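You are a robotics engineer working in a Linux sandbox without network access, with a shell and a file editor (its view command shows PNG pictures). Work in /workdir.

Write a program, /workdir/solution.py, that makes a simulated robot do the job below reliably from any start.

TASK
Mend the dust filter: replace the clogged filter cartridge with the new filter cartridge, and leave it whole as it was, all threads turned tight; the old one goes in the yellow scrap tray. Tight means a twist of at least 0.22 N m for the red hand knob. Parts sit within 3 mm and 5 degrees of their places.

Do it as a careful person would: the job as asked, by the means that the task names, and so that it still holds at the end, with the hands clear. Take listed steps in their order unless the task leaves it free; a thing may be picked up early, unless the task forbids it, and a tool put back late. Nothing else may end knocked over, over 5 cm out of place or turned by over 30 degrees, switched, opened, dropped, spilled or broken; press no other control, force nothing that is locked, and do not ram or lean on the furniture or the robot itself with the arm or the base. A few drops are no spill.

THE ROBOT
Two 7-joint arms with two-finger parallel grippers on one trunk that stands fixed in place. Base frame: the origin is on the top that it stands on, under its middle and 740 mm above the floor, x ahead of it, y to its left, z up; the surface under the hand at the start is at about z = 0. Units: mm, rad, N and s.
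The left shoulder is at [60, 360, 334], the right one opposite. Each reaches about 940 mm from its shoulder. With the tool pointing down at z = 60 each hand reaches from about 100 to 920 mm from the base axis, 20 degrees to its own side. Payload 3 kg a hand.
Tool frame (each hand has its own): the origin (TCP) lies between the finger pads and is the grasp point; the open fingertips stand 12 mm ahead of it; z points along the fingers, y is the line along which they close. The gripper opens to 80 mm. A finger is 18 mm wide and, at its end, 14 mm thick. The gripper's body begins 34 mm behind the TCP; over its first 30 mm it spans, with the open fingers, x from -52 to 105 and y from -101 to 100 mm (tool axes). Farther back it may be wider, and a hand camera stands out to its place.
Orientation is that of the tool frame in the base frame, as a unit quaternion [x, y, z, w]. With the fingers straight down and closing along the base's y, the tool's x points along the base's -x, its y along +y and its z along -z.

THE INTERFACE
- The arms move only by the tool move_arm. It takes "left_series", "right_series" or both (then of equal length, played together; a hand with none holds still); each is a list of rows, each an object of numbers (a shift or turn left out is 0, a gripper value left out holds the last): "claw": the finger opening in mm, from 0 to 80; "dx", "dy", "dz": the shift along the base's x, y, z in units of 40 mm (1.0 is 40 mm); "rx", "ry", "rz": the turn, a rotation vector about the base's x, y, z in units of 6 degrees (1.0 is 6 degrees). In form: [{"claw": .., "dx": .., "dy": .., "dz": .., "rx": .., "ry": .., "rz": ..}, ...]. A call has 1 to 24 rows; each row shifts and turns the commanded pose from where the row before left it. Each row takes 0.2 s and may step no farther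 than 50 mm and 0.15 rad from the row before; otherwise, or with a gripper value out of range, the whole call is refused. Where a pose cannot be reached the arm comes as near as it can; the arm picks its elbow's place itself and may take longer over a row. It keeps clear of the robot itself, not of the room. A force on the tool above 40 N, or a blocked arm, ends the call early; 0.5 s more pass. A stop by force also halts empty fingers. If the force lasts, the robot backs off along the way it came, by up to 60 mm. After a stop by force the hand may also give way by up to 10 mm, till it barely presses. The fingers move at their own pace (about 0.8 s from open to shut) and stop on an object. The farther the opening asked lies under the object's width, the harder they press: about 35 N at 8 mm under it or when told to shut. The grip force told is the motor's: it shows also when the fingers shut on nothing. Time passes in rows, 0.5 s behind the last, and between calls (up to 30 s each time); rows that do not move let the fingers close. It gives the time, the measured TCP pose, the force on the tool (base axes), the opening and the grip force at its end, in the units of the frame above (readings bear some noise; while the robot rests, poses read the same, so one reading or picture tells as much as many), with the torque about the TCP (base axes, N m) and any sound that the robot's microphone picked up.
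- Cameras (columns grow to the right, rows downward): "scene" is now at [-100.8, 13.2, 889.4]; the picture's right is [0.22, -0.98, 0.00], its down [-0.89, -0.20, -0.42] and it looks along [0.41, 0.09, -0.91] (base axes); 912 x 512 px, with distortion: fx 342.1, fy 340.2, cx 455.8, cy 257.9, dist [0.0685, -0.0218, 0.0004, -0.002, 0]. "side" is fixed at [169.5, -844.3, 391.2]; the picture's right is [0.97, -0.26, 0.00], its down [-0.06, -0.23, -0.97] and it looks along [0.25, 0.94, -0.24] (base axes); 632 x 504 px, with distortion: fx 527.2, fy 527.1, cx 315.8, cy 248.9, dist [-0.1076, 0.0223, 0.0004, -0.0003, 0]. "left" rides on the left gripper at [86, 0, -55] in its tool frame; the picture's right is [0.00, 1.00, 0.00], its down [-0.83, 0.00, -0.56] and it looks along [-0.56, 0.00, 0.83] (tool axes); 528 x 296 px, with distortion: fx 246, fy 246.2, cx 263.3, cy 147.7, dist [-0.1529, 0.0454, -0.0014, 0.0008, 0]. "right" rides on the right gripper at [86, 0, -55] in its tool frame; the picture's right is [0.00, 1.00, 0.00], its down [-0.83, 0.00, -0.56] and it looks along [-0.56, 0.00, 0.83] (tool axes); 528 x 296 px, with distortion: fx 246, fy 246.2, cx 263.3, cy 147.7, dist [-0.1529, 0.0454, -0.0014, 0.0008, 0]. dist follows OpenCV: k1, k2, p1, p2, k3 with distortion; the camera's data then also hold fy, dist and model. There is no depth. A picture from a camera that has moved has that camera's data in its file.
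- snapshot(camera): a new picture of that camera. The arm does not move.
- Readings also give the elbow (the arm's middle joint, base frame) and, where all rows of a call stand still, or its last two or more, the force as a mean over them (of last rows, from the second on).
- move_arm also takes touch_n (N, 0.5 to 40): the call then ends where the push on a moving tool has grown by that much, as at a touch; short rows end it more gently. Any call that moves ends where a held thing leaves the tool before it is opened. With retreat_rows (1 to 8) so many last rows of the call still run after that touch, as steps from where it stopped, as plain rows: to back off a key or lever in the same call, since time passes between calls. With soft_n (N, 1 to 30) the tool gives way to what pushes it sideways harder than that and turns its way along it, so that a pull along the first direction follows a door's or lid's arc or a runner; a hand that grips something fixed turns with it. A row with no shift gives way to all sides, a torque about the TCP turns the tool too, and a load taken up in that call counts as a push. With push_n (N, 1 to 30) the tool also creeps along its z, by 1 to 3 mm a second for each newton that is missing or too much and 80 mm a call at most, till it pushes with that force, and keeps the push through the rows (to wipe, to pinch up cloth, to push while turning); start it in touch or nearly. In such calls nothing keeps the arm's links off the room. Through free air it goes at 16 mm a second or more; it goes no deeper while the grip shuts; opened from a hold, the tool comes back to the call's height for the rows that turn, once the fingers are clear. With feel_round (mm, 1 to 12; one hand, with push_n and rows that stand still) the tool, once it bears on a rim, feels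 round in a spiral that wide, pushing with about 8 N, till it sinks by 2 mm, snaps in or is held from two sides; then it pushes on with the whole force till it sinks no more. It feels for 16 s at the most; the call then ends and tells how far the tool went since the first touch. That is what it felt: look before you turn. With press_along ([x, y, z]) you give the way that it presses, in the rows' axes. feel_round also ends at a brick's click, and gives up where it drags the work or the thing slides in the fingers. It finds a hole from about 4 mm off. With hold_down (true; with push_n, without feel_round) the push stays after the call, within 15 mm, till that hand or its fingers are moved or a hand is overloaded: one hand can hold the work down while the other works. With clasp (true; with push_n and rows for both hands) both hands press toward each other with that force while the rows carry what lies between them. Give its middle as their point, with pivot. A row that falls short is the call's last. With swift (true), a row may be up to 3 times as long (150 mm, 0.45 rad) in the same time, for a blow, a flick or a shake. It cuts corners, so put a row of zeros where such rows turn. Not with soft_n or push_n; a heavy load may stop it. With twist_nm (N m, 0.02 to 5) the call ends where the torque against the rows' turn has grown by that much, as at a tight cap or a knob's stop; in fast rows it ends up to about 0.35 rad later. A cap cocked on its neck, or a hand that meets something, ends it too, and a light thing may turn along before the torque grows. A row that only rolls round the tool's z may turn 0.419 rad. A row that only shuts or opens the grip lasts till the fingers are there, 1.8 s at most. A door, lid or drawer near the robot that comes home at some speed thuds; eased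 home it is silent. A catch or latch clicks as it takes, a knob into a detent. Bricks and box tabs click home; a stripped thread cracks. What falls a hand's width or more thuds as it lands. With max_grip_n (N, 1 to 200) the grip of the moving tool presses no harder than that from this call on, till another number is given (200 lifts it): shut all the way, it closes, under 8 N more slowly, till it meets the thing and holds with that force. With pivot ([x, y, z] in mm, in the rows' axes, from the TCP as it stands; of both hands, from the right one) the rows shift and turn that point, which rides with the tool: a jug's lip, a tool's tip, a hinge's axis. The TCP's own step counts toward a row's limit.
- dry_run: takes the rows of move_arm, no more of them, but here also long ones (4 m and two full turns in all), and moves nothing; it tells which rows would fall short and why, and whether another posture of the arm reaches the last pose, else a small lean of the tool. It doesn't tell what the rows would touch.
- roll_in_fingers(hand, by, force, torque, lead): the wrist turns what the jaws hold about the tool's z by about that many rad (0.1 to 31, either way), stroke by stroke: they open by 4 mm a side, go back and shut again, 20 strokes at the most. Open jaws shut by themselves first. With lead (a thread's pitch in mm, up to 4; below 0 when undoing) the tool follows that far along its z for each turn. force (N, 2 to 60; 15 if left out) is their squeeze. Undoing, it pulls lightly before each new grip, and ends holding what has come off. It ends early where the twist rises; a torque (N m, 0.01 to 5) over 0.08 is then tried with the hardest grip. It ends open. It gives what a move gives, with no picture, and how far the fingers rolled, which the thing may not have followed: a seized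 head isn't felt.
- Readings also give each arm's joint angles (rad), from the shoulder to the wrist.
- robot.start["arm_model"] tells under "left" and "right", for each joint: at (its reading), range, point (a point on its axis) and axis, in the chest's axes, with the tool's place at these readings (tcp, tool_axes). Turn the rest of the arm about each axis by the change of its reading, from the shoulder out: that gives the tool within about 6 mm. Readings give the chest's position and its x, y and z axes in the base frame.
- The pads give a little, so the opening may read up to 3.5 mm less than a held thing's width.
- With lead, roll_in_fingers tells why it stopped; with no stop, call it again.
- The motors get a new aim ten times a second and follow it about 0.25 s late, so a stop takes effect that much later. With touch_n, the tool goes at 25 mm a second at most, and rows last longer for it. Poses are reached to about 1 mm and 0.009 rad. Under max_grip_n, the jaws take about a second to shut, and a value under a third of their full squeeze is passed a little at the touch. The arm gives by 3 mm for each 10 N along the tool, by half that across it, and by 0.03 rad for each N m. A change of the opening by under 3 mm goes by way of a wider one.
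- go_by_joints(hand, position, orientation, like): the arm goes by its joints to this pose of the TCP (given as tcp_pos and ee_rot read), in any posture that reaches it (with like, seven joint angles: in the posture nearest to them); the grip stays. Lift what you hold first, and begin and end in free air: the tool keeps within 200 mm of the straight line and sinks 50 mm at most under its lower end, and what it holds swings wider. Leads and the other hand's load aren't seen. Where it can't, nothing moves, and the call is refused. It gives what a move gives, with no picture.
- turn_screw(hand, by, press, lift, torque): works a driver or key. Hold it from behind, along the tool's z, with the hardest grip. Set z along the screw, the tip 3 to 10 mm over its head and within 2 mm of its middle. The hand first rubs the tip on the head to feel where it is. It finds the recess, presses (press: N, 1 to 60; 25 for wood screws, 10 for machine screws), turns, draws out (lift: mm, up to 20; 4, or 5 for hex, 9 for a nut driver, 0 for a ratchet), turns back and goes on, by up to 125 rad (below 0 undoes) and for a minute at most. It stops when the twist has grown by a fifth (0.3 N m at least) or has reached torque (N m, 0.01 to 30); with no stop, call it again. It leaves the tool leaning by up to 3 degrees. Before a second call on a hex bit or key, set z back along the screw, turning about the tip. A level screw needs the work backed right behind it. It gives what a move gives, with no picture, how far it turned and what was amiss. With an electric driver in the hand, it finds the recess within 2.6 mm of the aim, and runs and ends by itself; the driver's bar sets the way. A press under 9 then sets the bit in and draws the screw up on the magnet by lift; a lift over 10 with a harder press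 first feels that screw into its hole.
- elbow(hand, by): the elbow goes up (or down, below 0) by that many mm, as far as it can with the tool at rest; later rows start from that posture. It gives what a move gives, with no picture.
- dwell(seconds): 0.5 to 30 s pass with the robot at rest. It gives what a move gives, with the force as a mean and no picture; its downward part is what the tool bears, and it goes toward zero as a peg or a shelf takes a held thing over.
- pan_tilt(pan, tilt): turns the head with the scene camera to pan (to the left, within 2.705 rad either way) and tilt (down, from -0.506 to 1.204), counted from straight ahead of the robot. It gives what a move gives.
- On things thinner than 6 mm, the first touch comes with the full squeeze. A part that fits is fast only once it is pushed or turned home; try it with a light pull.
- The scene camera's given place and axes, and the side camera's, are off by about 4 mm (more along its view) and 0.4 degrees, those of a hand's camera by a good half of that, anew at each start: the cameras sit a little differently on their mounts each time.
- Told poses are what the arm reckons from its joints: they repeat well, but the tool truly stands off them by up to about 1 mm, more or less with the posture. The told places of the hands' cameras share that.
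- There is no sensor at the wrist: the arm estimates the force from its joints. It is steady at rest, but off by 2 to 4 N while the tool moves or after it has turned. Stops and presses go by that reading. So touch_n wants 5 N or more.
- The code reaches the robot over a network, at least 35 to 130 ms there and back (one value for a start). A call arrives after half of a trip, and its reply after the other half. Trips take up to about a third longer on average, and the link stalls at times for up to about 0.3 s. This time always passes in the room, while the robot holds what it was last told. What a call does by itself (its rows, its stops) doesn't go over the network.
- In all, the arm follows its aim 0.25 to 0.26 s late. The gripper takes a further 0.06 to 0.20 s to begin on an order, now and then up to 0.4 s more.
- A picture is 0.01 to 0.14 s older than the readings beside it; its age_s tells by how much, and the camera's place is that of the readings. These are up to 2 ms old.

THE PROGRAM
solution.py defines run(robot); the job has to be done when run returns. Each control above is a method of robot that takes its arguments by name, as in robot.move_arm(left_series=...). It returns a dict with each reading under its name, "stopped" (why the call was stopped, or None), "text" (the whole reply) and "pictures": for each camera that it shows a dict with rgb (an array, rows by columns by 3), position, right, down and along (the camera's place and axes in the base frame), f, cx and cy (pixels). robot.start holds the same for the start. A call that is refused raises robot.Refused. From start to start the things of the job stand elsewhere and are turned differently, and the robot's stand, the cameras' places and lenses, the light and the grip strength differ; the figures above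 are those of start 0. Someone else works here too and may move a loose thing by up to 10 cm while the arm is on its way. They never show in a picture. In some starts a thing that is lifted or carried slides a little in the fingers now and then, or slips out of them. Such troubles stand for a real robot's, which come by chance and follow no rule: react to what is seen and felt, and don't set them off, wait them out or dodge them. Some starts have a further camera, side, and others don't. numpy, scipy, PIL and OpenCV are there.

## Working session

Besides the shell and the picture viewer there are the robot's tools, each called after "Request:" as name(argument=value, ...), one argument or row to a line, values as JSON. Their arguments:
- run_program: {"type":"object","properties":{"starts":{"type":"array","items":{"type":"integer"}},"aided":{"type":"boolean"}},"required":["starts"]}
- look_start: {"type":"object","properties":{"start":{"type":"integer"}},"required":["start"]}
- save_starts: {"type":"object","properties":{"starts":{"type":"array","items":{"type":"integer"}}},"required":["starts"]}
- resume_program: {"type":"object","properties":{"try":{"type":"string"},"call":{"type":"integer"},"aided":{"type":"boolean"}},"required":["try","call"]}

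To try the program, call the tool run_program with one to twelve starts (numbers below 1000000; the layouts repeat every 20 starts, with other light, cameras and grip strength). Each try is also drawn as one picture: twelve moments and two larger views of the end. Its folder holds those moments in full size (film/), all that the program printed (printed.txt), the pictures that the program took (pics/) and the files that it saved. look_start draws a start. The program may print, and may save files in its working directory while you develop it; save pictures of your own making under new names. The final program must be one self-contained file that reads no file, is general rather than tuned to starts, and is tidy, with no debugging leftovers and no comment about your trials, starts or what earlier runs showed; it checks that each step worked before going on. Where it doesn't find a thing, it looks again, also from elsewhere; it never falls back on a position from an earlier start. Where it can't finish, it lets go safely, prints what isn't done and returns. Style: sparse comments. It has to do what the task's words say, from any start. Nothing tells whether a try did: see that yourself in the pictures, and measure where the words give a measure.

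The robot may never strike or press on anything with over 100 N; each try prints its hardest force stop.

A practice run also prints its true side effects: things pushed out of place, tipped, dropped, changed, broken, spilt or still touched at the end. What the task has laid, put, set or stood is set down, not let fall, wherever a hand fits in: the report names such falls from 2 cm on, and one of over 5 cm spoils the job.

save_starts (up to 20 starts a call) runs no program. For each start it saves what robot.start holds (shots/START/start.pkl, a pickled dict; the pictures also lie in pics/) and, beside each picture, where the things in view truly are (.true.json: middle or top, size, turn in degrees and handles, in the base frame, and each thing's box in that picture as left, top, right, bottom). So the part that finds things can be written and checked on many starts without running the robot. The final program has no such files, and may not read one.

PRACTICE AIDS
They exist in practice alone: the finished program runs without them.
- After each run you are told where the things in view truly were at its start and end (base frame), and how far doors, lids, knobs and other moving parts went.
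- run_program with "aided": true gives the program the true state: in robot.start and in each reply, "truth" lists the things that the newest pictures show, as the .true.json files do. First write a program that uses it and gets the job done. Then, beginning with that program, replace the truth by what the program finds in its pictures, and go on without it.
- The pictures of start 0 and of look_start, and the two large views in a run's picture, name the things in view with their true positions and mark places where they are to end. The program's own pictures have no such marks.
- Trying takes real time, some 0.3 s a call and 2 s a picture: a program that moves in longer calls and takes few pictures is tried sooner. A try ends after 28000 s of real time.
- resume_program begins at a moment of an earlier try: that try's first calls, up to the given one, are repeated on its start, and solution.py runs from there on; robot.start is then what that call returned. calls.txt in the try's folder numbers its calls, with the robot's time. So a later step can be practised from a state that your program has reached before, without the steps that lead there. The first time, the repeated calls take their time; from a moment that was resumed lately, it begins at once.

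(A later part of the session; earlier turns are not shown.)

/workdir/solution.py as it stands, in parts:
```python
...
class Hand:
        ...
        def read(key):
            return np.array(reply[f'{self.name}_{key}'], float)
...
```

```bash
cd /workdir; sed -n 330,640p src/f_job.py; cat dev/inj_drop.py dev/which.py dev/build.py dev/lg.sh
```

```text
            self.travel(hand, lookout)
            before = part.place
            DBG['tag'] = 'approach ' + part.name  # DBG
            self.locate(part, hand.look())
            turn = bearing((part.place.axes @ before.axes.T)[:, 0])
            if apart(part.place.centre, before.centre) < 12 and not (part.fallen and abs(turn) > 15):
                pose[:3] += part.place.centre - before.centre
                if part.fallen or part is self.knob:
                    pose[3] += wrap(turn, 36)
                return hand, pose, *rest
        raise Retry(f'the {part.name} keeps moving')

    def grasp(self, part, hand, pose, by_rim=False):
        stops = [drawn_back(pose, 25), pose] if by_rim else [pose]
        hand.go(at_height(stops[0], hand.aim[2]), claw=part.opening)
        if all(hand.feel(stop, 10) for stop in stops):
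            hand.settle(pose)
        elif not part.fallen or np.linalg.norm((hand.pose - pose)[:3]) > 9:
            hand.barred.append(pose)
            raise Retry(f'the fingers met something on the way to the {part.name}')
        hand.grip(0, max_grip_n=200)
        if abs(hand.gap - (0 if by_rim else part.width)) > (22 if part.fallen else 5):
            if part.fallen:
                hand.barred.append(pose)
            raise Retry(f'the fingers missed the {part.name}')

    def carry(self, hand, end):
        """Lift the load and bring it over the end pose."""
        way = self.bench.route(hand, hand.aim, end)
        hand.go(way[0], step=18)
        hand.load.mounted = False
        inject(self, hand, way)  # DBG
        hand.go(*way[1:])

    def release(self, hand, floor):
        part = hand.load
        part.place = seen = hand.from_tool(hand.held_at)
        lying = slant_of(np.abs(seen.axes[:, 2])) > 35 or part is self.knob and seen.axes[2, 2] < 0
        if not lying:
            part.place = part.upright(np.r_[seen.centre[:2], floor], bearing(seen.axes[:, 0]))
        hand.grip(part.opening)
        clear = drawn_back(hand.aim, 25 * lying)
        hand.go(*[clear] * lying, raised(clear, 45), step=20)

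    def put_down(self, hand, end, floor=0.0):
        part = hand.load
        self.carry(hand, end)
        if hand.aim[2] > end[2] + 46:
            hand.go(raised(end, 45), step=20)
        hand.feel(at_height(end, max(end[2] - 20, hand.lowest(end[4]))), 8, 23)
        note('  down', part.name, round(hand.pose[2] - end[2], 1))  # DBG
        if hand.pose[2] > end[2] + 22:
            raise Retry(f'something is under the {part.name}')
        self.release(hand, floor)

    def set_aside(self, part):
        """Stand the part on a free spot of the table."""
        fallen, self.in_doubt = part.fallen, [part]
        if self.loose_grasp(part) is None:
            for hand in self.hands:
                hand.barred.clear()
            if not part.mounted and (fallen or part is self.knob):
                self.drag(part)
            raise Retry(f'no hand could take the {part.name} where it was')
        hand, pose, hold, lean = self.approach(part, lambda: self.loose_grasp(part))
        self.grasp(part, hand, pose, bool(hold.side))
        hand.take(part)
        self.put_down(hand, self.parking(hand, lean, pose[3]))
        if fallen and (not self.inspect(part) or part.fallen):
            raise Retry(f'the {part.name} does not stand upright yet')

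    def drag(self, part):
        """Press on the part with shut fingers and draw it toward free room."""
        bench, best = self.bench, (0, None)
        top = np.r_[part.place.centre[:2], part.outline(part.place)[:, 2].max() + 12]
        shifts = (40 if part is self.knob else 26) * heading(np.arange(0, 360, 20))
        for hand in self.hands:
            obstacles = bench.obstacles(hand, part)
            moved = part.spheres() + np.multiply.outer((0.4, 1, 2), shifts @ np.eye(3, 4))[:, :, None]
            shift = shifts[np.minimum(bench.clearance(moved, obstacles, table=False), 40).sum(0).argmax()] @ np.eye(3, 5)
            poses = hand.arm.poses_round(top - 0.15 * shift[:3], (-16, 0, 20, 40), step=18)
            score = np.minimum(*(bench.rate(hand, poses + share * shift, obstacles, 0) for share in (0, 1)))
            score /= 1 + np.abs(poses[:, 4]) / 40
            if score.max() > best[0]:
                best = score.max(), (hand, poses[score.argmax()], shift)
        if best[1] is None:
            raise Failure(f'no hand gets at the {part.name}')
        hand, pose, shift = best[1]
        note('  drag', part.name, hand.name, round(best[0], 2), np.round(pose), np.round(shift))  # DBG
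        self.take_turn(hand)
        self.travel(hand, raised(pose, 70))
        hand.grip(0, max_grip_n=200)
        hand.feel(raised(pose, -14), 7, 20)
        hand.move(hand.aim + shift, step=6, push_n=7, press_along=[0, 0, -1])
        hand.aim_here()
        hand.go(raised(hand.aim, 70), step=20)

    def fetch(self, part, foot, hands, end_yaw=None):
        """Take the part up so that it can be stood with its foot there; returns the hand and the end pose."""
        def plan():
            return self.plan(part, foot, hands, end_yaw)

        if part.fallen or not (part.mounted or plan()):
            self.set_aside(part)
        if not plan():
            loose = [p for p in self.bench.parts if not (p is part or p.mounted or self.bench.in_tray(p.place.centre))]
            self.set_aside(min(loose, key=lambda p: apart(p.place.centre, self.bench.unit), default=part))
        hand, pose, end = self.approach(part, plan)
        self.grasp(part, hand, pose)
        hand.take(part)
        return hand, end

    def see_load(self, hand):
        """Where in the tool's axes the camera finds the load's centre, or None."""
        part = hand.load
        DBG['tag'] = 'held ' + part.name  # DBG
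        place, fit = refine(part.mark if part is self.bowl else part, hand.from_tool(hand.held_at),
                            [hand.look()], SHIFT + HEIGHT, 2.0)
        note('  load', part.name, describe(part, place, fit), np.round(hand.to_tool(place).centre - hand.held_at.centre, 1))  # DBG
        return hand.to_tool(place).centre if fit > 0.25 else None

    def has_slid(self, hand, first):
        now = self.see_load(hand)
        if first is None or now is None:
            return True
        ray = unit_vector(first + (hand.load.grip - hand.load.height / 2) * UP @ hand.axes - Hand.CAMERA)
        return abs((now - first) @ ray) > 5 or np.linalg.norm(np.cross(now - first, ray)) > 2

    def thread_on(self, part, rest, end_yaw=None):
        """Fetch the part and lower it over the rod till its foot rests at that height; returns the hand."""
        hands = self.hands if part is self.new else [self.turner]
        hand, end = self.fetch(part, self.bench.unit + rest * UP, hands, end_yaw)
        first = self.see_load(hand)
        self.carry(hand, end)
        if self.has_slid(hand, first):
            raise Retry(f'the {part.name} slid in the fingers')
        hand.settle(at_height(end, hand.aim[2]))
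        aim = at_height(hand.aim, end[2] - (5 if part is self.knob else 15))
        aim = spoil(self, part, aim)  # DBG
        hand.feel(aim, 10, end[2] + 2 - aim[2])
        note('  seat', part.name, round(hand.pose[2] - end[2], 1))  # DBG
        if hand.pose[2] > end[2] + 3 and not self.has_slid(hand, first):
            hand.play([{}] * 2, push_n=10, feel_round=5, press_along=[0, 0, -1])
            hand.aim_here()
            hand.feel(at_height(hand.aim, end[2] - 5), 10, 7)
            note('  felt round', part.name, np.round(hand.pose - end, 1))  # DBG
        if hand.pose[2] > end[2] + 3:
            raise Retry(f'the {part.name} did not go home')
        return hand

    def take_bowl_off(self):
        if self.bowl.mounted:
            self.set_aside(self.bowl)

    def scrap_old(self):
        old, bench = self.old, self.bench
        if bench.in_tray(old.place.centre, -20) and self.loose_grasp(old) is None:
            return
        hand, end = self.fetch(old, bench.tray.along(TRAY_FLOOR), self.hands)
        self.in_doubt.append(bench.tray)
        self.put_down(hand, end, TRAY_FLOOR)
        DBG['tag'] = 'released ' + old.name  # DBG
        view = hand.look()
        self.locate(old, view)
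        bench.tray.place, fit = refine(bench.tray, bench.tray.place, [view], SHIFT + SPIN)
        note('  tray', describe(bench.tray, bench.tray.place, fit))  # DBG
        if fit < 0.3 or not bench.in_tray(old.place.centre, -25):
            raise Retry('the clogged cartridge is not in the tray')

    def fit(self, part):
        hand = self.thread_on(part, part.seat)
        self.release(hand, part.seat)
        part.place, part.mounted = part.upright(self.bench.unit + part.seat * UP), True
        DBG['tag'] = 'released ' + part.name  # DBG
        seen, fit = refine(part.mark or part, part.place, [hand.look()], SHIFT, 2.0)
        note('  seated', part.name, describe(part, seen, fit))  # DBG
        if fit < 0.25 or apart(seen.centre, part.place.centre) > 4.5:
            raise Retry(f'the {part.name} does not sit as it should')

    # The knob

    def choose_turner(self):
        """The hand, and its yaw, with the widest room for a half turn over the knob."""
        best = 0
        for hand in self.hands:
            poses = hand.arm.poses_round(self.knob.along(self.knob.grip), [0])
            good = poses[self.bench.rate(hand, poses, self.bench.obstacles(hand, None, True)) > 0.3, 3]
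            if len(good) and np.ptp(good) > max(best + 30, 215):
                best, self.turner, self.stroke_yaw = np.ptp(good), hand, (good.min() + good.max()) / 2 - 90
        if self.turner is None:
            raise Failure('no hand can turn the knob')

    def see_knob(self):
        """Measure the knob on the rod; returns how far it is above its seat."""
        knob = self.knob
        seeds = [knob.upright(self.bench.unit + (knob.seat + lift) * UP, spin)
                 for lift in range(0, 13, 3) for spin in knob.spins]
        DBG['tag'] = 'stroke knob'  # DBG
        place, fit = best_fit(knob, seeds, [self.turner.look()], HEIGHT + SPIN)
        note('  knob', describe(knob, place, fit))  # DBG
        if fit < 0.35:
            raise Retry('the knob is not on the rod')
        knob.place = place
        return knob.along(0)[2] - knob.seat

    def knob_grip(self, yaw, askew=0):
        """The pose near this yaw that takes the knob on the rod by two lobes, or that much askew."""
        return np.r_[self.knob.along(self.knob.grip), yaw + wrap(self.knob.spin + askew - yaw, 36), 0]

    def reach_knob(self, yaw):
        knob, hand = self.knob, self.turner
        self.in_doubt = [knob]
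        self.take_turn(hand)
        self.travel(hand, np.r_[self.bench.unit + 207 * UP, yaw, 0])
        self.see_knob()
        self.grasp(knob, hand, self.knob_grip(yaw))

    def take_knob_off(self):
        knob, hand = self.knob, self.turner
        if not knob.mounted:
            return
        if knob.fallen:
            return self.set_aside(knob)
        self.reach_knob(self.stroke_yaw)
        for _ in range(24):
            top, before = hand.aim + (0, 0, PITCH / 2, 180, 0), hand.pose[2]
            if not hand.move(top, raised(top, 4)) or hand.gap < 10:
                raise Retry('the knob was lost while undoing it')
            if hand.pose[2] > before + 3:
                knob.place = knob.upright(hand.pose[:3] - knob.grip * UP, hand.pose[3])
                hand.take(knob)
                return self.put_down(hand, self.parking(hand, 0, hand.pose[3] - 90))
            back = top - (0, 0, 0, 180, 0)
            if not hand.play(hand.rows(top) + [{'claw': float(knob.opening)}] + hand.rows(back) + [{'claw': 0.0}]):
                raise Retry('the fingers caught on the knob')
        raise Failure('the knob does not come off')

    def put_knob_on(self):
        knob, hand, yaw = self.knob, self.turner, self.stroke_yaw + 180
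        if knob.mounted and not knob.fallen:
            self.reach_knob(yaw)
        else:
            self.thread_on(knob, THREAD_TOP, yaw)
            knob.place, knob.mounted = knob.upright(self.bench.unit + THREAD_TOP * UP), True
        hand.grip(knob.opening)
        heights = [self.see_knob()]
        while len(heights) < 7 or heights[-7] - heights[-1] > 1.2 or heights[-1] < 2.5 and len(heights) < 30:
            lag = self.turn_knob_down(yaw)
            heights.append(self.see_knob())
            lag = wrap(knob.spin - lag, 72)
            note('  stroke', len(heights) - 1, round(heights[-1], 1), 'lag', round(lag))  # DBG
            if abs(lag) > 12 and heights[-1] < 2.5 and self.tighten(yaw):
                return
        self.back_off()
        self.take_knob_off()
        raise Retry('the knob did not run down its thread')

    def turn_knob_down(self, yaw):
        """Half a turn in a grip that slips at the seat; returns the spin that the knob has if it followed."""
        knob, hand = self.knob, self.turner
        pose = self.knob_grip(yaw)
        hand.go(pose)
        hand.grip(0, max_grip_n=12)
        before = hand.pose[3]
        hand.move(pose - (0, 0, 1.4, 180, 0), touch_n=18)
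        spin = knob.spin + hand.pose[3] - before
        hand.grip(knob.opening)
        hand.go(raised(pose, -PITCH / 2))
        return spin

    def tighten(self, yaw):
        """Turn the seated knob on in the firmest grip. True if it then bore well over the twist asked for."""
        knob, hand = self.knob, self.turner
        pose = self.knob_grip(yaw - 10, 18)
        hand.go(pose + (0, 0, 0, 8, 0), pose)
        idle = hand.twist
        hand.grip(0, max_grip_n=200)
        for _ in range(12):
            if not hand.move(hand.aim - (0, 0, 0, 2, 0), still=2) or hand.twist - idle > 2.2 * TIGHT:
                break
        held = hand.twist
        hand.grip(knob.opening)
        twist = held - max(hand.twist, idle)
        note('  tighten', held, idle, hand.twist)  # DBG
        hand.go(self.knob_grip(yaw))
        if self.see_knob() > 2.5 or twist < 1.6 * TIGHT:
            return False
        print(f'The knob is tight: it bore {twist:.2f} N m.')
        return True


def run(robot):
    job = Job(robot)
    steps = job.steps()
    for index, (name, step) in enumerate(steps):
        note('STEP', name, max(hand.time for hand in job.hands))  # DBG
        try:
            job.persist(step)
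        except Failure as trouble:
            job.give_up()
            print(f'Stopped: {trouble}. Not done: ' + '; '.join(name for name, _ in steps[index:]) + '.')
            return
        except Exception:  # DBG
            print(traceback.format_exc()); return  # DBG
    print('The filter is mended.')
    print(max(hand.time for hand in job.hands))  # DBG
DBG['dropped'] = set()
def inject(job, hand, way):
    part = hand.load
    if part.name in DBG['dropped'] or part.name not in WHICH: return
    DBG['dropped'].add(part.name)
    rng = np.random.default_rng(int(abs(job.robot.start['right_tcp_pos'][0] * 10 + job.robot.start['left_tcp_pos'][1] * 1000 + job.hands[0].camera_error[0] * 1e5)) + len(part.name))
    if part is job.knob:
        hand.go(hand.aim + np.r_[rng.uniform(12, 45) * heading(rng.uniform(0, 360)), 0, 0])
    else:
        k = int(len(way) * rng.uniform(0.6, 0.95))
        hand.go(*way[1:k + 1])
        hand.move(hand.aim + (0, 0, 0, 0, -rng.uniform(35, 50)))
    note('INJECT drop', part.name, np.round(hand.pose))
    hand.play([{'claw': 80.0}, {}, {}, {}])
    hand.play([{'claw': 0.0}])
    hand.gap = 0.0
    raise Retry(f'the {part.name} slipped out of the fingers (injected)')
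WHICH=('knob','bowl','new cartridge')
import sys,glob,re
mode=sys.argv[1] if len(sys.argv)>1 else 'dev'
out=sys.argv[2] if len(sys.argv)>2 else '/workdir/solution.py'
fs=sorted(f for f in glob.glob('/workdir/src/[a-z]_*.py'))
if mode!='final': fs.append('/workdir/src/dbg.py')
if mode=='stub': fs.append('/workdir/src/stub.py')
fs+=sys.argv[3:]
L=[]
for f in fs:
    for l in open(f):
        s=l.rstrip('\n')
        if mode=='final':
            if s.endswith('# DBG'): continue
            if s.endswith('# DBGAS'): s=re.sub(r' as \w+:  # DBGAS',':',s)
            s=s.replace('  # FINAL','')
        elif s.endswith('# FINAL'): continue
        L.append(s)
open(out,'w').write('\n'.join(L).rstrip()+'\n')
#!/bin/bash
# brief log: lg.sh rundir
grep -v "^    [rl] [0-9]\|^    pic" $1/log.txt | cut -c1-${2:-170}
```

```bash
cd /workdir; python3 dev/build.py dev solution.py dev/inj_drop.py dev/which.py && python3 -c "import ast;ast.parse(open('solution.py').read())"; rm -f log.txt; ls runs | tail -30
```

```text
020_start28
020_start29
020_start30
020_start31
020_start33
020_start34
020_start38
021_start1
021_start30
021_start31
022_start40
022_start41
022_start42
022_start43
022_start44
022_start45
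022_start46
022_start47
022_start48
022_start49
022_start52
022_start53
023_start0
023_start10
023_start14
023_start2
023_start4
023_start5
023_start6
023_start8
```

Request:
run_program(
  starts=[0,2,4,5,6,8],
  aided=true,
)

```text
start 0: the program ran to its end; ended at 920 s after 512 calls; force stops 0; side effects: none; picture: runs/024_start0/film.png
truly, at the start (base frame, mm): new filter cartridge middle [254.0, -293.0, 38.0], turned -88.0 degrees; filter bowl middle [327.0, 12.0, 94.0], turned -90.0 degrees; red hand knob middle [327.0, 11.0, 160.0], turned -90.0 degrees; clogged filter cartridge middle [327.0, 12.0, 78.0], turned -90.0 degrees; tray top [316.0, 268.0, 4.0], turned -107.0 degrees; leaflet middle [608.0, -29.0, 133.0], turned -91.0 degrees
truly, at the end (base frame, mm): 
Trying again: the knob slipped out of the fingers (injected).
Trying again: the bowl slipped out of the fingers.
Trying again: the bowl slipped out of the fingers (injected).
Trying again: the new cartridge slipped out of the fingers (injected).
Trying again: the bowl slipped out of the fingers.
Trying again: no hand could take the bowl where it was.
Trying again: the fingers met something on the way to the bowl.
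Trying again: the fingers met something on the way to the bowl.
Trying again: no hand could take the bowl where it was.
Trying again: the fingers met something on the way to the bowl.
Trying again: the fingers met something on the way to the bowl.
Trying again: no hand could take the bowl where it was.
Trying again: the fingers met something on the way to the bowl.
Trying again: the fingers met something on the way to the bowl.
Trying again: no hand could take the bowl where it was.
Trying again: the fingers met something on the way to the bowl.
Stopped: it went wrong too often. Not done: put the bowl back; screw the knob on and tighten it; clear the hands.

start 2: the program ran to its end; ended at 160 s after 88 calls; force stops 0; side effects: none; picture: runs/024_start2/film.png
truly, at the start (base frame, mm): new filter cartridge middle [199.0, -266.0, 38.0], turned 57.0 degrees; filter bowl middle [227.0, -38.0, 94.0], turned -90.0 degrees; red hand knob middle [227.0, -39.0, 160.0], turned -90.0 degrees; clogged filter cartridge middle [227.0, -38.0, 78.0], turned -90.0 degrees; tray top [282.0, 290.0, 4.0], turned -51.0 degrees; leaflet middle [487.0, -158.0, 133.0], turned -87.0 degrees
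truly, at the end (base frame, mm): new filter cartridge middle [199.0, -266.0, 38.0], turned 57.0 degrees; filter bowl middle [227.0, -38.0, 94.0], turned -90.0 degrees; red hand knob middle [498.0, 215.0, 17.0], turned 155.0 degrees; clogged filter cartridge middle [227.0, -38.0, 78.0], turned -90.0 degrees; tray top [282.0, 290.0, 4.0], turned -51.0 degrees; yellow scrap tray middle [282.0, 290.0, 18.0], turned -51.0 degrees; leaflet middle [487.0, -158.0, 133.0], turned -87.0 degrees
Trying again: the knob slipped out of the fingers (injected).
Stopped: the knob is not to be seen. Not done: take the knob off; take the bowl off; put the clogged cartridge in the tray; fit the new cartridge; put the bowl back; screw the knob on and tighten it; clear the hands.

start 4: the program ran to its end; ended at 755 s after 472 calls; force stops 0; side effects: none; picture: runs/024_start4/film.png
truly, at the start (base frame, mm): new filter cartridge middle [247.0, -203.0, 38.0], turned 90.0 degrees; filter bowl middle [277.0, 12.0, 94.0], turned -90.0 degrees; red hand knob middle [277.0, 11.0, 160.0], turned -90.0 degrees; clogged filter cartridge middle [277.0, 12.0, 78.0], turned -90.0 degrees; tray top [127.0, 155.0, 4.0], turned -95.0 degrees; leaflet middle [550.0, 111.0, 133.0], turned -93.0 degrees
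truly, at the end (base frame, mm): new filter cartridge middle [191.0, -629.0, 17.0], turned -90.0 degrees; filter bowl middle [79.0, -167.0, 40.0], turned 152.0 degrees; red hand knob middle [351.0, -87.0, 20.0], turned 165.0 degrees; clogged filter cartridge middle [130.0, 154.0, 42.0], turned -116.0 degrees; tray top [127.0, 155.0, 4.0], turned -95.0 degrees
Trying again: the knob slipped out of the fingers (injected).
Trying again: the bowl slipped out of the fingers (injected).
Trying again: there is no clear way for the right hand.
Trying again: there is no clear way for the right hand.
Trying again: the clogged cartridge slipped out of the fingers.
Trying again: the new cartridge slipped out of the fingers (injected).
Trying again: the new cartridge is not as it was left.
Trying again: the new cartridge is not as it was left.
Trying again: the new cartridge is not as it was left.
Trying again: the new cartridge is not as it was left.
Trying again: the new cartridge is not as it was left.
Trying again: the new cartridge is not as it was left.
Trying again: the new cartridge is not as it was left.
Trying again: the new cartridge is not as it was left.
Trying again: the new cartridge is not as it was left.
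Trying again: the new cartridge is not as it was left.
Trying again: the new cartridge is not as it was left.
Stopped: it went wrong too often. Not done: fit the new cartridge; put the bowl back; screw the knob on and tighten it; clear the hands.

start 5: the program ran to its end; ended at 685 s after 389 calls; force stops 0; side effects: none; picture: runs/024_start5/film.png
truly, at the start (base frame, mm): new filter cartridge middle [208.0, -281.0, 38.0], turned 143.0 degrees; filter bowl middle [327.0, -88.0, 94.0], turned -90.0 degrees; red hand knob middle [327.0, -89.0, 160.0], turned -90.0 degrees; clogged filter cartridge middle [327.0, -88.0, 78.0], turned -90.0 degrees; tray top [249.0, 175.0, 4.0], turned -118.0 degrees; leaflet middle [577.0, -199.0, 133.0], turned -91.0 degrees
truly, at the end (base frame, mm): 
Trying again: the knob slipped out of the fingers (injected).
Trying again: the bowl slipped out of the fingers (injected).
Trying again: the new cartridge slipped out of the fingers (injected).
Trying again: there is no clear way for the bowl.
Trying again: there is no clear way for the bowl.
Trying again: the fingers met something on the way to the knob.
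Trying again: the fingers met something on the way to the knob.
Stopped: no hand gets at the knob. Not done: screw the knob on and tighten it; clear the hands.

start 6: the program ran to its end; ended at 245 s after 138 calls; force stops 0; side effects: df bowl is still touched; picture: runs/024_start6/film.png
truly, at the start (base frame, mm): new filter cartridge middle [243.0, -328.0, 38.0], turned -129.0 degrees; filter bowl middle [277.0, -38.0, 94.0], turned -90.0 degrees; red hand knob middle [277.0, -39.0, 160.0], turned -90.0 degrees; clogged filter cartridge middle [277.0, -38.0, 78.0], turned -90.0 degrees; tray top [292.0, 247.0, 4.0], turned -88.0 degrees; leaflet middle [552.0, -62.0, 133.0], turned -91.0 degrees
truly, at the end (base frame, mm): new filter cartridge middle [243.0, -328.0, 38.0], turned -129.0 degrees; filter bowl middle [96.0, 19.0, 52.0], turned -81.0 degrees; red hand knob middle [371.0, 64.0, 15.0], turned -4.0 degrees; clogged filter cartridge middle [277.0, -38.0, 78.0], turned -90.0 degrees; tray top [292.0, 247.0, 4.0], turned -88.0 degrees; yellow scrap tray middle [292.0, 247.0, 18.0], turned -88.0 degrees
Trying again: the knob slipped out of the fingers (injected).
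Trying again: the bowl slipped out of the fingers.
Stopped: the bowl is not to be seen. Not done: take the bowl off; put the clogged cartridge in the tray; fit the new cartridge; put the bowl back; screw the knob on and tighten it; clear the hands.

start 8: the program ran to its end; ended at 930 s after 570 calls; force stops 2, the hardest at 40 N; side effects: none; picture: runs/024_start8/film.png
truly, at the start (base frame, mm): new filter cartridge middle [190.0, -194.0, 38.0], turned 104.0 degrees; filter bowl middle [327.0, 112.0, 94.0], turned -90.0 degrees; red hand knob middle [327.0, 111.0, 160.0], turned -90.0 degrees; clogged filter cartridge middle [327.0, 112.0, 78.0], turned -90.0 degrees; tray top [329.0, 418.0, 4.0], turned -68.0 degrees; leaflet middle [607.0, 169.0, 133.0], turned -89.0 degrees; yellow scrap tray middle [329.0, 418.0, 18.0], turned -68.0 degrees
truly, at the end (base frame, mm): new filter cartridge middle [327.0, 112.0, 78.0], turned -90.0 degrees; filter bowl middle [161.0, 187.0, 39.0], turned 57.0 degrees; red hand knob middle [329.0, -115.0, 12.0], turned -98.0 degrees; clogged filter cartridge middle [337.0, 421.0, 42.0], turned -94.0 degrees; tray top [329.0, 418.0, 4.0], turned -68.0 degrees; yellow scrap tray middle [329.0, 418.0, 18.0], turned -68.0 degrees
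Trying again: the knob slipped out of the fingers (injected).
Trying again: the bowl slipped out of the fingers (injected).
Trying again: the new cartridge slipped out of the fingers (injected).
Trying again: the bowl does not stand upright yet.
Trying again: the fingers met something on the way to the bowl.
Trying again: there is no clear way for the left hand.
Trying again: the bowl does not stand upright yet.
Trying again: the fingers met something on the way to the bowl.
Trying again: no hand could take the bowl where it was.
Trying again: the fingers met something on the way to the bowl.
Trying again: the fingers met something on the way to the bowl.
Trying again: no hand could take the bowl where it was.
Trying again: no hand could take the bowl where it was.
Trying again: the fingers met something on the way to the bowl.
Trying again: the fingers met something on the way to the bowl.
Stopped: it went wrong too often. Not done: put the bowl back; screw the knob on and tighten it; clear the hands.
```

```bash
cd /workdir; grep -c "hardest press" runs/024_*/log.txt; dev/lg.sh runs/024_start0 200 | sed -n '20,200p'
```

```text
runs/024_start0/log.txt:255
runs/024_start2/log.txt:0
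runs/024_start4/log.txt:0
runs/024_start5/log.txt:0
runs/024_start6/log.txt:0
runs/024_start8/log.txt:0
  stance knob [141.9, 39.9, 19.0] slant 89 spin 17 fit 0.85 ERR [-0.1, -0.1, -1.0] tilt 90 dspin -32
  askew knob [141.8, 39.9, 19.4] slant 91 spin 19 fit 0.86 ERR [-0.2, -0.1, -0.6] tilt 90 dspin -30
STEP take the bowl off 150.0
  loose bowl 1.0 ('right', [327.0, 12.0, 148.0, -72.0, 30.0], 108, 30)
  loose bowl 1.0 ('right', [327.0, 12.0, 148.0, -72.0, 30.0], 108, 30)
  locate bowl [326.8, 11.4, 94.0] slant 0 spin 5 fit 0.46 ERR [-0.2, -0.6, 0.0] tilt 0 dspin 23
  pinpoint bowl [326.8, 11.4, 94.0] slant 0 spin 5 fit 0.46 ERR [-0.2, -0.6, 0.0] tilt 0 dspin 23
  plan clogged cartridge 2.93 ('left', [327.0, 12.0, 104.0, 17.0, 55.0], [316.0, 269.0, 68.0, 30.0, 55.0])
  plan new cartridge 3.76 ('right', [252.0, -298.0, 64.0, 18.0, 55.0], [327.0, 12.0, 104.0, 14.0, 55.0])
  parking bowl 0.94 [187.0, -88.0, 108.0, 55.0, 30.0]
RETRY the bowl slipped out of the fingers 167.1 141.4
  sighted bowl [326.0, 11.4, 94.0] slant 0 spin 5 fit 0.32 ERR [-1.0, -0.6, 0.0] tilt 0 dspin 16
  stance bowl [326.4, 11.7, 94.0] slant 0 spin 15 fit 0.43 ERR [-0.6, -0.3, 0.0] tilt 0 dspin 26
  askew bowl [326.5, 11.7, 93.9] slant 0 spin 16 fit 0.43 ERR [-0.5, -0.3, -0.1] tilt 0 dspin 27
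  loose bowl 1.0 ('right', [326.0, 12.0, 148.0, -75.0, 30.0], 108, 30)
  loose bowl 1.0 ('right', [326.0, 12.0, 148.0, -75.0, 30.0], 108, 30)
  locate bowl [326.5, 11.5, 94.0] slant 0 spin 16 fit 0.45 ERR [-0.5, -0.5, 0.0] tilt 0 dspin 27
  pinpoint bowl [326.5, 11.6, 94.0] slant 0 spin 16 fit 0.45 ERR [-0.5, -0.4, 0.0] tilt 0 dspin 27
  plan clogged cartridge 2.93 ('left', [327.0, 12.0, 104.0, 17.0, 55.0], [316.0, 269.0, 68.0, 30.0, 55.0])
  plan new cartridge 3.76 ('right', [252.0, -298.0, 64.0, 18.0, 55.0], [327.0, 12.0, 104.0, 14.0, 55.0])
  parking bowl 0.94 [187.0, -88.0, 108.0, 55.0, 30.0]
INJECT drop bowl [193. -82. 295.  48. -10.]
RETRY the bowl slipped out of the fingers (injected) 215.4 181.4
  sighted bowl [200.4, -73.2, 40.0] slant 90 spin -111 fit 0.44 ERR [-1.6, -1.2, 0.0] tilt 90 dspin 2
  stance bowl [201.2, -71.4, 40.0] slant 90 spin -111 fit 0.55 ERR [-0.8, 0.6, 0.0] tilt 90 dspin 2
  askew bowl [201.2, -71.4, 39.9] slant 89 spin 138 fit 0.55 ERR [-0.8, 0.6, -0.1] tilt 90 dspin -35
STEP put the clogged cartridge in the tray 237.2
  plan clogged cartridge 2.93 ('left', [327.0, 12.0, 104.0, 17.0, 55.0], [316.0, 269.0, 68.0, 30.0, 55.0])
  plan clogged cartridge 2.93 ('left', [327.0, 12.0, 104.0, 17.0, 55.0], [316.0, 269.0, 68.0, 30.0, 55.0])
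  locate clogged cartridge [326.8, 13.2, 77.5] slant 0 spin 6 fit 0.92 ERR [-0.2, 1.2, 0.0] tilt 0 dspin 24
  pinpoint clogged cartridge [326.8, 13.2, 77.5] slant 0 spin 6 fit 0.92 ERR [-0.2, 1.2, 0.0] tilt 0 dspin 24
  down clogged cartridge 0.0
  locate clogged cartridge [314.9, 270.0, 41.5] slant 0 spin 24 fit 0.86 ERR [-0.1, 1.0, 0.0] tilt 0 dspin 29
  pinpoint clogged cartridge [314.9, 270.0, 41.5] slant 0 spin 24 fit 0.86 ERR [-0.1, 1.0, 0.0] tilt 0 dspin 29
  tray [315.7, 269.1, 17.5] slant 0 spin 72 fit 0.61 ERR [-0.3, 1.1, 0.0] tilt 0 dspin 35
STEP fit the new cartridge 274.1
  plan new cartridge 3.76 ('right', [252.0, -298.0, 64.0, 18.0, 55.0], [327.0, 12.0, 104.0, 14.0, 55.0])
  plan new cartridge 3.76 ('right', [252.0, -298.0, 64.0, 18.0, 55.0], [327.0, 12.0, 104.0, 14.0, 55.0])
  plan new cartridge 3.76 ('right', [252.0, -298.0, 64.0, 18.0, 55.0], [327.0, 12.0, 104.0, 14.0, 55.0])
  locate new cartridge [253.4, -293.3, 37.5] slant 0 spin 9 fit 0.75 ERR [-0.6, -0.3, 0.0] tilt 0 dspin 25
  pinpoint new cartridge [253.4, -293.3, 37.5] slant 0 spin 9 fit 0.75 ERR [-0.6, -0.3, 0.0] tilt 0 dspin 25
  load new cartridge [253.0, -293.0, 33.0] slant 0 spin 9 fit 0.84 ERR [-1.0, -0.0, -4.5] tilt 0 dspin 25 [-3.5  0.3  2.9]
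INJECT drop new cartridge [ 335. -107.  251.   16.   11.]
RETRY the new cartridge slipped out of the fingers (injected) 300.0 279.2
  sighted new cartridge [472.5, -70.0, 28.0] slant 90 spin 106 fit 0.72 ERR [1.5, -1.0, 0.0] tilt 90 dspin -22
  stance new cartridge [470.7, -69.4, 28.0] slant 90 spin 108 fit 0.65 ERR [-0.3, -0.4, 0.0] tilt 90 dspin -20
  askew new cartridge [471.2, -69.3, 28.5] slant 90 spin -155 fit 0.66 ERR [0.2, -0.3, 0.5] tilt 90 dspin 3
  loose new cartridge -0.13 ('right', [461.0, -45.0, 32.0, 111.0, 46.0], 64, -44)
  loose new cartridge -0.13 ('right', [461.0, -45.0, 32.0, 111.0, 46.0], 64, -44)
  locate new cartridge [470.2, -68.4, 28.0] slant 90 spin 107 fit 0.81 ERR [-0.8, 0.6, 0.0] tilt 90 dspin -21
  pinpoint new cartridge [470.2, -68.4, 28.0] slant 90 spin 107 fit 0.81 ERR [-0.8, 0.6, 0.0] tilt 90 dspin -21
  parking new cartridge 1.2 [407.0, -228.0, 68.0, 121.0, -44.0]
  down new cartridge 1.5
  stance new cartridge [401.2, -219.9, 37.5] slant 0 spin 37 fit 0.62 ERR [-69.8, -150.9, 9.5] tilt 90 dspin -19
  askew new cartridge [401.6, -220.2, 38.0] slant 0 spin 40 fit 0.63 ERR [-69.4, -151.2, 10.0] tilt 90 dspin -16
  plan new cartridge 3.8 ('right', [401.0, -220.0, 64.0, -68.0, 55.0], [327.0, 12.0, 104.0, -16.0, 55.0])
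  plan new cartridge 3.8 ('right', [401.0, -220.0, 64.0, -68.0, 55.0], [327.0, 12.0, 104.0, -16.0, 55.0])
  locate new cartridge [401.0, -220.5, 37.5] slant 0 spin 34 fit 0.75 ERR [-70.0, -151.5, 9.5] tilt 90 dspin -22
  pinpoint new cartridge [401.0, -220.5, 37.5] slant 0 spin 34 fit 0.75 ERR [-70.0, -151.5, 9.5] tilt 90 dspin -22
  load new cartridge [400.7, -220.1, 32.7] slant 0 spin 34 fit 0.85 ERR [-0.3, -0.1, -4.8] tilt 180 dspin 23 [-3.7 -0.1  3.1]
  load new cartridge [324.4, 12.4, 219.9] slant 0 spin 86 fit 0.84 ERR [-0.6, 0.4, -4.6] tilt 180 dspin 23 [-3.1  0.1  3.4]
  seat new cartridge 0.3
  seated new cartridge [325.3, 12.0, 77.5] slant 0 spin 0 fit 0.80 ERR [0.3, 0.0, -147.0] tilt 180 dspin 9
STEP put the bowl back 391.7
  loose bowl -0.2 ('left', [165.0, -111.0, 44.0, -132.0, 16.0], 108, -74)
  loose bowl -0.2 ('left', [165.0, -111.0, 44.0, -132.0, 16.0], 108, -74)
  locate bowl [201.2, -71.4, 40.0] slant 90 spin -111 fit 0.50 ERR [-0.8, 0.6, 0.0] tilt 90 dspin 2
  pinpoint bowl [201.2, -71.4, 40.0] slant 90 spin -111 fit 0.50 ERR [-0.8, 0.6, 0.0] tilt 90 dspin 2
  parking bowl 1.16 [167.0, -108.0, 108.0, -187.0, -74.0]
RETRY the bowl slipped out of the fingers 396.4 414.9
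  sighted bowl [181.1, -82.7, 40.0] slant 89 spin -114 fit 0.43 ERR [-20.9, -10.7, 0.0] tilt 90 dspin 0
  stance bowl [181.9, -80.5, 40.0] slant 90 spin -109 fit 0.55 ERR [-20.1, -8.5, 0.0] tilt 90 dspin 4
  askew bowl [181.9, -80.5, 40.0] slant 90 spin 133 fit 0.55 ERR [-20.1, -8.5, -0.0] tilt 90 dspin 31
  loose bowl -inf None
  drag bowl left 1.05 [186. -79.  91. -92.   0.] [-24.  -9.   0.   0.   0.]
RETRY no hand could take the bowl where it was 430.2 461.7
  sighted bowl [158.5, -92.3, 40.0] slant 90 spin -110 fit 0.42 ERR [-43.5, -20.3, 0.0] tilt 90 dspin 3
  stance bowl [159.3, -89.8, 40.0] slant 90 spin -109 fit 0.54 ERR [-42.7, -17.8, 0.0] tilt 90 dspin 4
  askew bowl [159.2, -89.8, 39.9] slant 90 spin 134 fit 0.54 ERR [-42.8, -17.8, -0.1] tilt 90 dspin 32
  loose bowl -0.53 ('right', [161.0, -29.0, 44.0, 49.0, 46.0], 7, 46)
  loose bowl -0.53 ('right', [161.0, -29.0, 44.0, 49.0, 46.0], 7, 46)
  locate bowl [159.9, -91.0, 40.0] slant 90 spin -109 fit 0.49 ERR [-42.1, -19.0, 0.0] tilt 90 dspin 4
  pinpoint bowl [159.9, -91.0, 40.0] slant 90 spin -109 fit 0.49 ERR [-42.1, -19.0, 0.0] tilt 90 dspin 4
RETRY the fingers met something on the way to the bowl 508.1 496.6
  sighted bowl [153.3, -90.3, 40.0] slant 89 spin -114 fit 0.41 ERR [-48.7, -18.3, 0.0] tilt 90 dspin 0
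  stance bowl [154.2, -87.7, 40.0] slant 90 spin -110 fit 0.54 ERR [-47.8, -15.7, 0.0] tilt 90 dspin 3
  askew bowl [154.2, -87.6, 39.8] slant 90 spin 130 fit 0.54 ERR [-47.8, -15.6, -0.2] tilt 90 dspin 28
  loose bowl -0.7 ('left', [156.0, -27.0, 44.0, 49.0, 46.0], 7, 46)
  loose bowl -0.7 ('left', [156.0, -27.0, 44.0, 49.0, 46.0], 7, 46)
  locate bowl [154.4, -87.8, 40.0] slant 90 spin -109 fit 0.53 ERR [-47.6, -15.8, 0.0] tilt 90 dspin 4
  pinpoint bowl [154.4, -87.8, 40.0] slant 90 spin -109 fit 0.53 ERR [-47.6, -15.8, 0.0] tilt 90 dspin 4
RETRY the fingers met something on the way to the bowl 521.8 551.7
  sighted bowl [148.0, -85.5, 40.0] slant 90 spin -109 fit 0.40 ERR [-54.0, -13.5, 0.0] tilt 90 dspin 4
  stance bowl [149.0, -83.0, 40.0] slant 90 spin -109 fit 0.53 ERR [-53.0, -11.0, 0.0] tilt 90 dspin 4
  askew bowl [149.1, -82.8, 39.2] slant 90 spin 135 fit 0.53 ERR [-52.9, -10.8, -0.8] tilt 90 dspin 33
  loose bowl -inf None
  drag bowl left 1.0 [152. -81.  91. -96.   0.] [-20. -17.   0.   0.   0.]
RETRY no hand could take the bowl where it was 565.4 594.9
  sighted bowl [130.6, -100.0, 40.0] slant 90 spin -109 fit 0.40 ERR [-71.4, -28.0, 0.0] tilt 90 dspin 4
  stance bowl [131.5, -98.1, 40.0] slant 90 spin -109 fit 0.56 ERR [-70.5, -26.1, 0.0] tilt 90 dspin 4
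  askew bowl [131.5, -97.9, 39.0] slant 90 spin 136 fit 0.57 ERR [-70.5, -25.9, -1.0] tilt 90 dspin 34
  loose bowl -0.62 ('right', [133.0, -38.0, 44.0, 49.0, 46.0], 7, 46)
  loose bowl -0.62 ('right', [133.0, -38.0, 44.0, 49.0, 46.0], 7, 46)
  locate bowl [131.9, -99.0, 40.0] slant 90 spin -109 fit 0.48 ERR [-70.1, -27.0, 0.0] tilt 90 dspin 4
  pinpoint bowl [131.9, -99.0, 40.0] slant 90 spin -109 fit 0.48 ERR [-70.1, -27.0, 0.0] tilt 90 dspin 4
RETRY the fingers met something on the way to the bowl 640.2 629.2
  sighted bowl [129.9, -101.1, 40.0] slant 89 spin -113 fit 0.40 ERR [-72.1, -29.1, 0.0] tilt 90 dspin 0
  stance bowl [131.2, -98.8, 40.0] slant 89 spin -114 fit 0.56 ERR [-70.8, -26.8, 0.0] tilt 90 dspin 0
  askew bowl [131.0, -98.8, 39.2] slant 90 spin 135 fit 0.57 ERR [-71.0, -26.8, -0.8] tilt 90 dspin 33
  loose bowl -0.88 ('left', [133.0, -38.0, 44.0, 49.0, 46.0], 7, 46)
  loose bowl -0.88 ('left', [133.0, -38.0, 44.0, 49.0, 46.0], 7, 46)
  locate bowl [131.1, -99.3, 40.0] slant 89 spin -114 fit 0.53 ERR [-70.9, -27.3, 0.0] tilt 90 dspin 0
  pinpoint bowl [131.1, -99.3, 40.0] slant 89 spin -114 fit 0.53 ERR [-70.9, -27.3, 0.0] tilt 90 dspin 0
RETRY the fingers met something on the way to the bowl 653.9 683.0
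  sighted bowl [130.2, -101.7, 40.0] slant 90 spin -109 fit 0.40 ERR [-71.8, -29.7, 0.0] tilt 90 dspin 4
  stance bowl [131.2, -99.2, 40.0] slant 90 spin -109 fit 0.56 ERR [-70.8, -27.2, 0.0] tilt 90 dspin 4
  askew bowl [131.0, -99.0, 39.1] slant 90 spin 136 fit 0.57 ERR [-71.0, -27.0, -0.9] tilt 90 dspin 34
  loose bowl -inf None
  drag bowl left 1.01 [ 127.  -99.   91. -100.    0.] [26.  0.  0.  0.  0.]
RETRY no hand could take the bowl where it was 697.3 729.5
  sighted bowl [136.2, -88.9, 40.0] slant 89 spin -115 fit 0.41 ERR [-65.8, -16.9, 0.0] tilt 90 dspin -1
  stance bowl [137.4, -85.9, 40.0] slant 90 spin -110 fit 0.54 ERR [-64.6, -13.9, 0.0] tilt 90 dspin 3
  askew bowl [137.4, -85.8, 40.0] slant 90 spin -32 fit 0.54 ERR [-64.6, -13.8, -0.0] tilt 90 dspin 9
  loose bowl -0.54 ('right', [140.0, -25.0, 44.0, 48.0, 46.0], 7, 46)
  loose bowl -0.54 ('right', [140.0, -25.0, 44.0, 48.0, 46.0], 7, 46)
  locate bowl [137.8, -87.3, 40.0] slant 90 spin -110 fit 0.49 ERR [-64.2, -15.3, 0.0] tilt 90 dspin 3
  pinpoint bowl [137.8, -87.3, 40.0] slant 90 spin -110 fit 0.49 ERR [-64.2, -15.3, 0.0] tilt 90 dspin 3
RETRY the fingers met something on the way to the bowl 774.3 763.6
  sighted bowl [132.0, -85.8, 40.0] slant 90 spin -110 fit 0.41 ERR [-70.0, -13.8, 0.0] tilt 90 dspin 3
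  stance bowl [132.7, -83.1, 40.0] slant 90 spin -110 fit 0.52 ERR [-69.3, -11.1, 0.0] tilt 90 dspin 3
  askew bowl [132.7, -83.0, 38.4] slant 90 spin 137 fit 0.53 ERR [-69.3, -11.0, -1.6] tilt 90 dspin 35
  loose bowl -0.96 ('left', [136.0, -23.0, 44.0, 48.0, 55.0], 7, 55)
  loose bowl -0.96 ('left', [136.0, -23.0, 44.0, 48.0, 55.0], 7, 55)
  locate bowl [133.2, -83.7, 40.0] slant 90 spin -110 fit 0.52 ERR [-68.8, -11.7, 0.0] tilt 90 dspin 3
  pinpoint bowl [133.2, -83.7, 40.0] slant 90 spin -110 fit 0.52 ERR [-68.8, -11.7, 0.0] tilt 90 dspin 3
RETRY the fingers met something on the way to the bowl 788.2 818.1
  sighted bowl [131.7, -85.8, 40.0] slant 89 spin -115 fit 0.39 ERR [-70.3, -13.8, 0.0] tilt 90 dspin -1
  stance bowl [132.7, -83.7, 40.0] slant 89 spin -115 fit 0.52 ERR [-69.3, -11.7, 0.0] tilt 90 dspin -1
  askew bowl [132.6, -83.6, 39.0] slant 90 spin 134 fit 0.53 ERR [-69.4, -11.6, -1.0] tilt 90 dspin 32
  loose bowl -inf None
  drag bowl left 0.89 [135. -80.  91. -80.   0.] [-13. -23.   0.   0.   0.]
RETRY no hand could take the bowl where it was 832.3 862.5
  sighted bowl [120.6, -107.7, 40.0] slant 89 spin -115 fit 0.40 ERR [-81.4, -35.7, 0.0] tilt 90 dspin -1
  stance bowl [121.1, -105.0, 40.0] slant 90 spin -110 fit 0.53 ERR [-80.9, -33.0, 0.0] tilt 90 dspin 3
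  askew bowl [120.9, -105.2, 38.5] slant 88 spin -156 fit 0.55 ERR [-81.1, -33.2, -1.5] tilt 90 dspin 29
  loose bowl -0.8 ('right', [124.0, -45.0, 44.0, 49.0, 55.0], 7, 55)
  loose bowl -0.8 ('right', [124.0, -45.0, 44.0, 49.0, 55.0], 7, 55)
  locate bowl [121.1, -106.9, 40.0] slant 90 spin -110 fit 0.49 ERR [-80.9, -34.9, 0.0] tilt 90 dspin 3
  pinpoint bowl [121.1, -106.9, 40.0] slant 90 spin -110 fit 0.49 ERR [-80.9, -34.9, 0.0] tilt 90 dspin 3
RETRY the fingers met something on the way to the bowl 912.7 901.5
```

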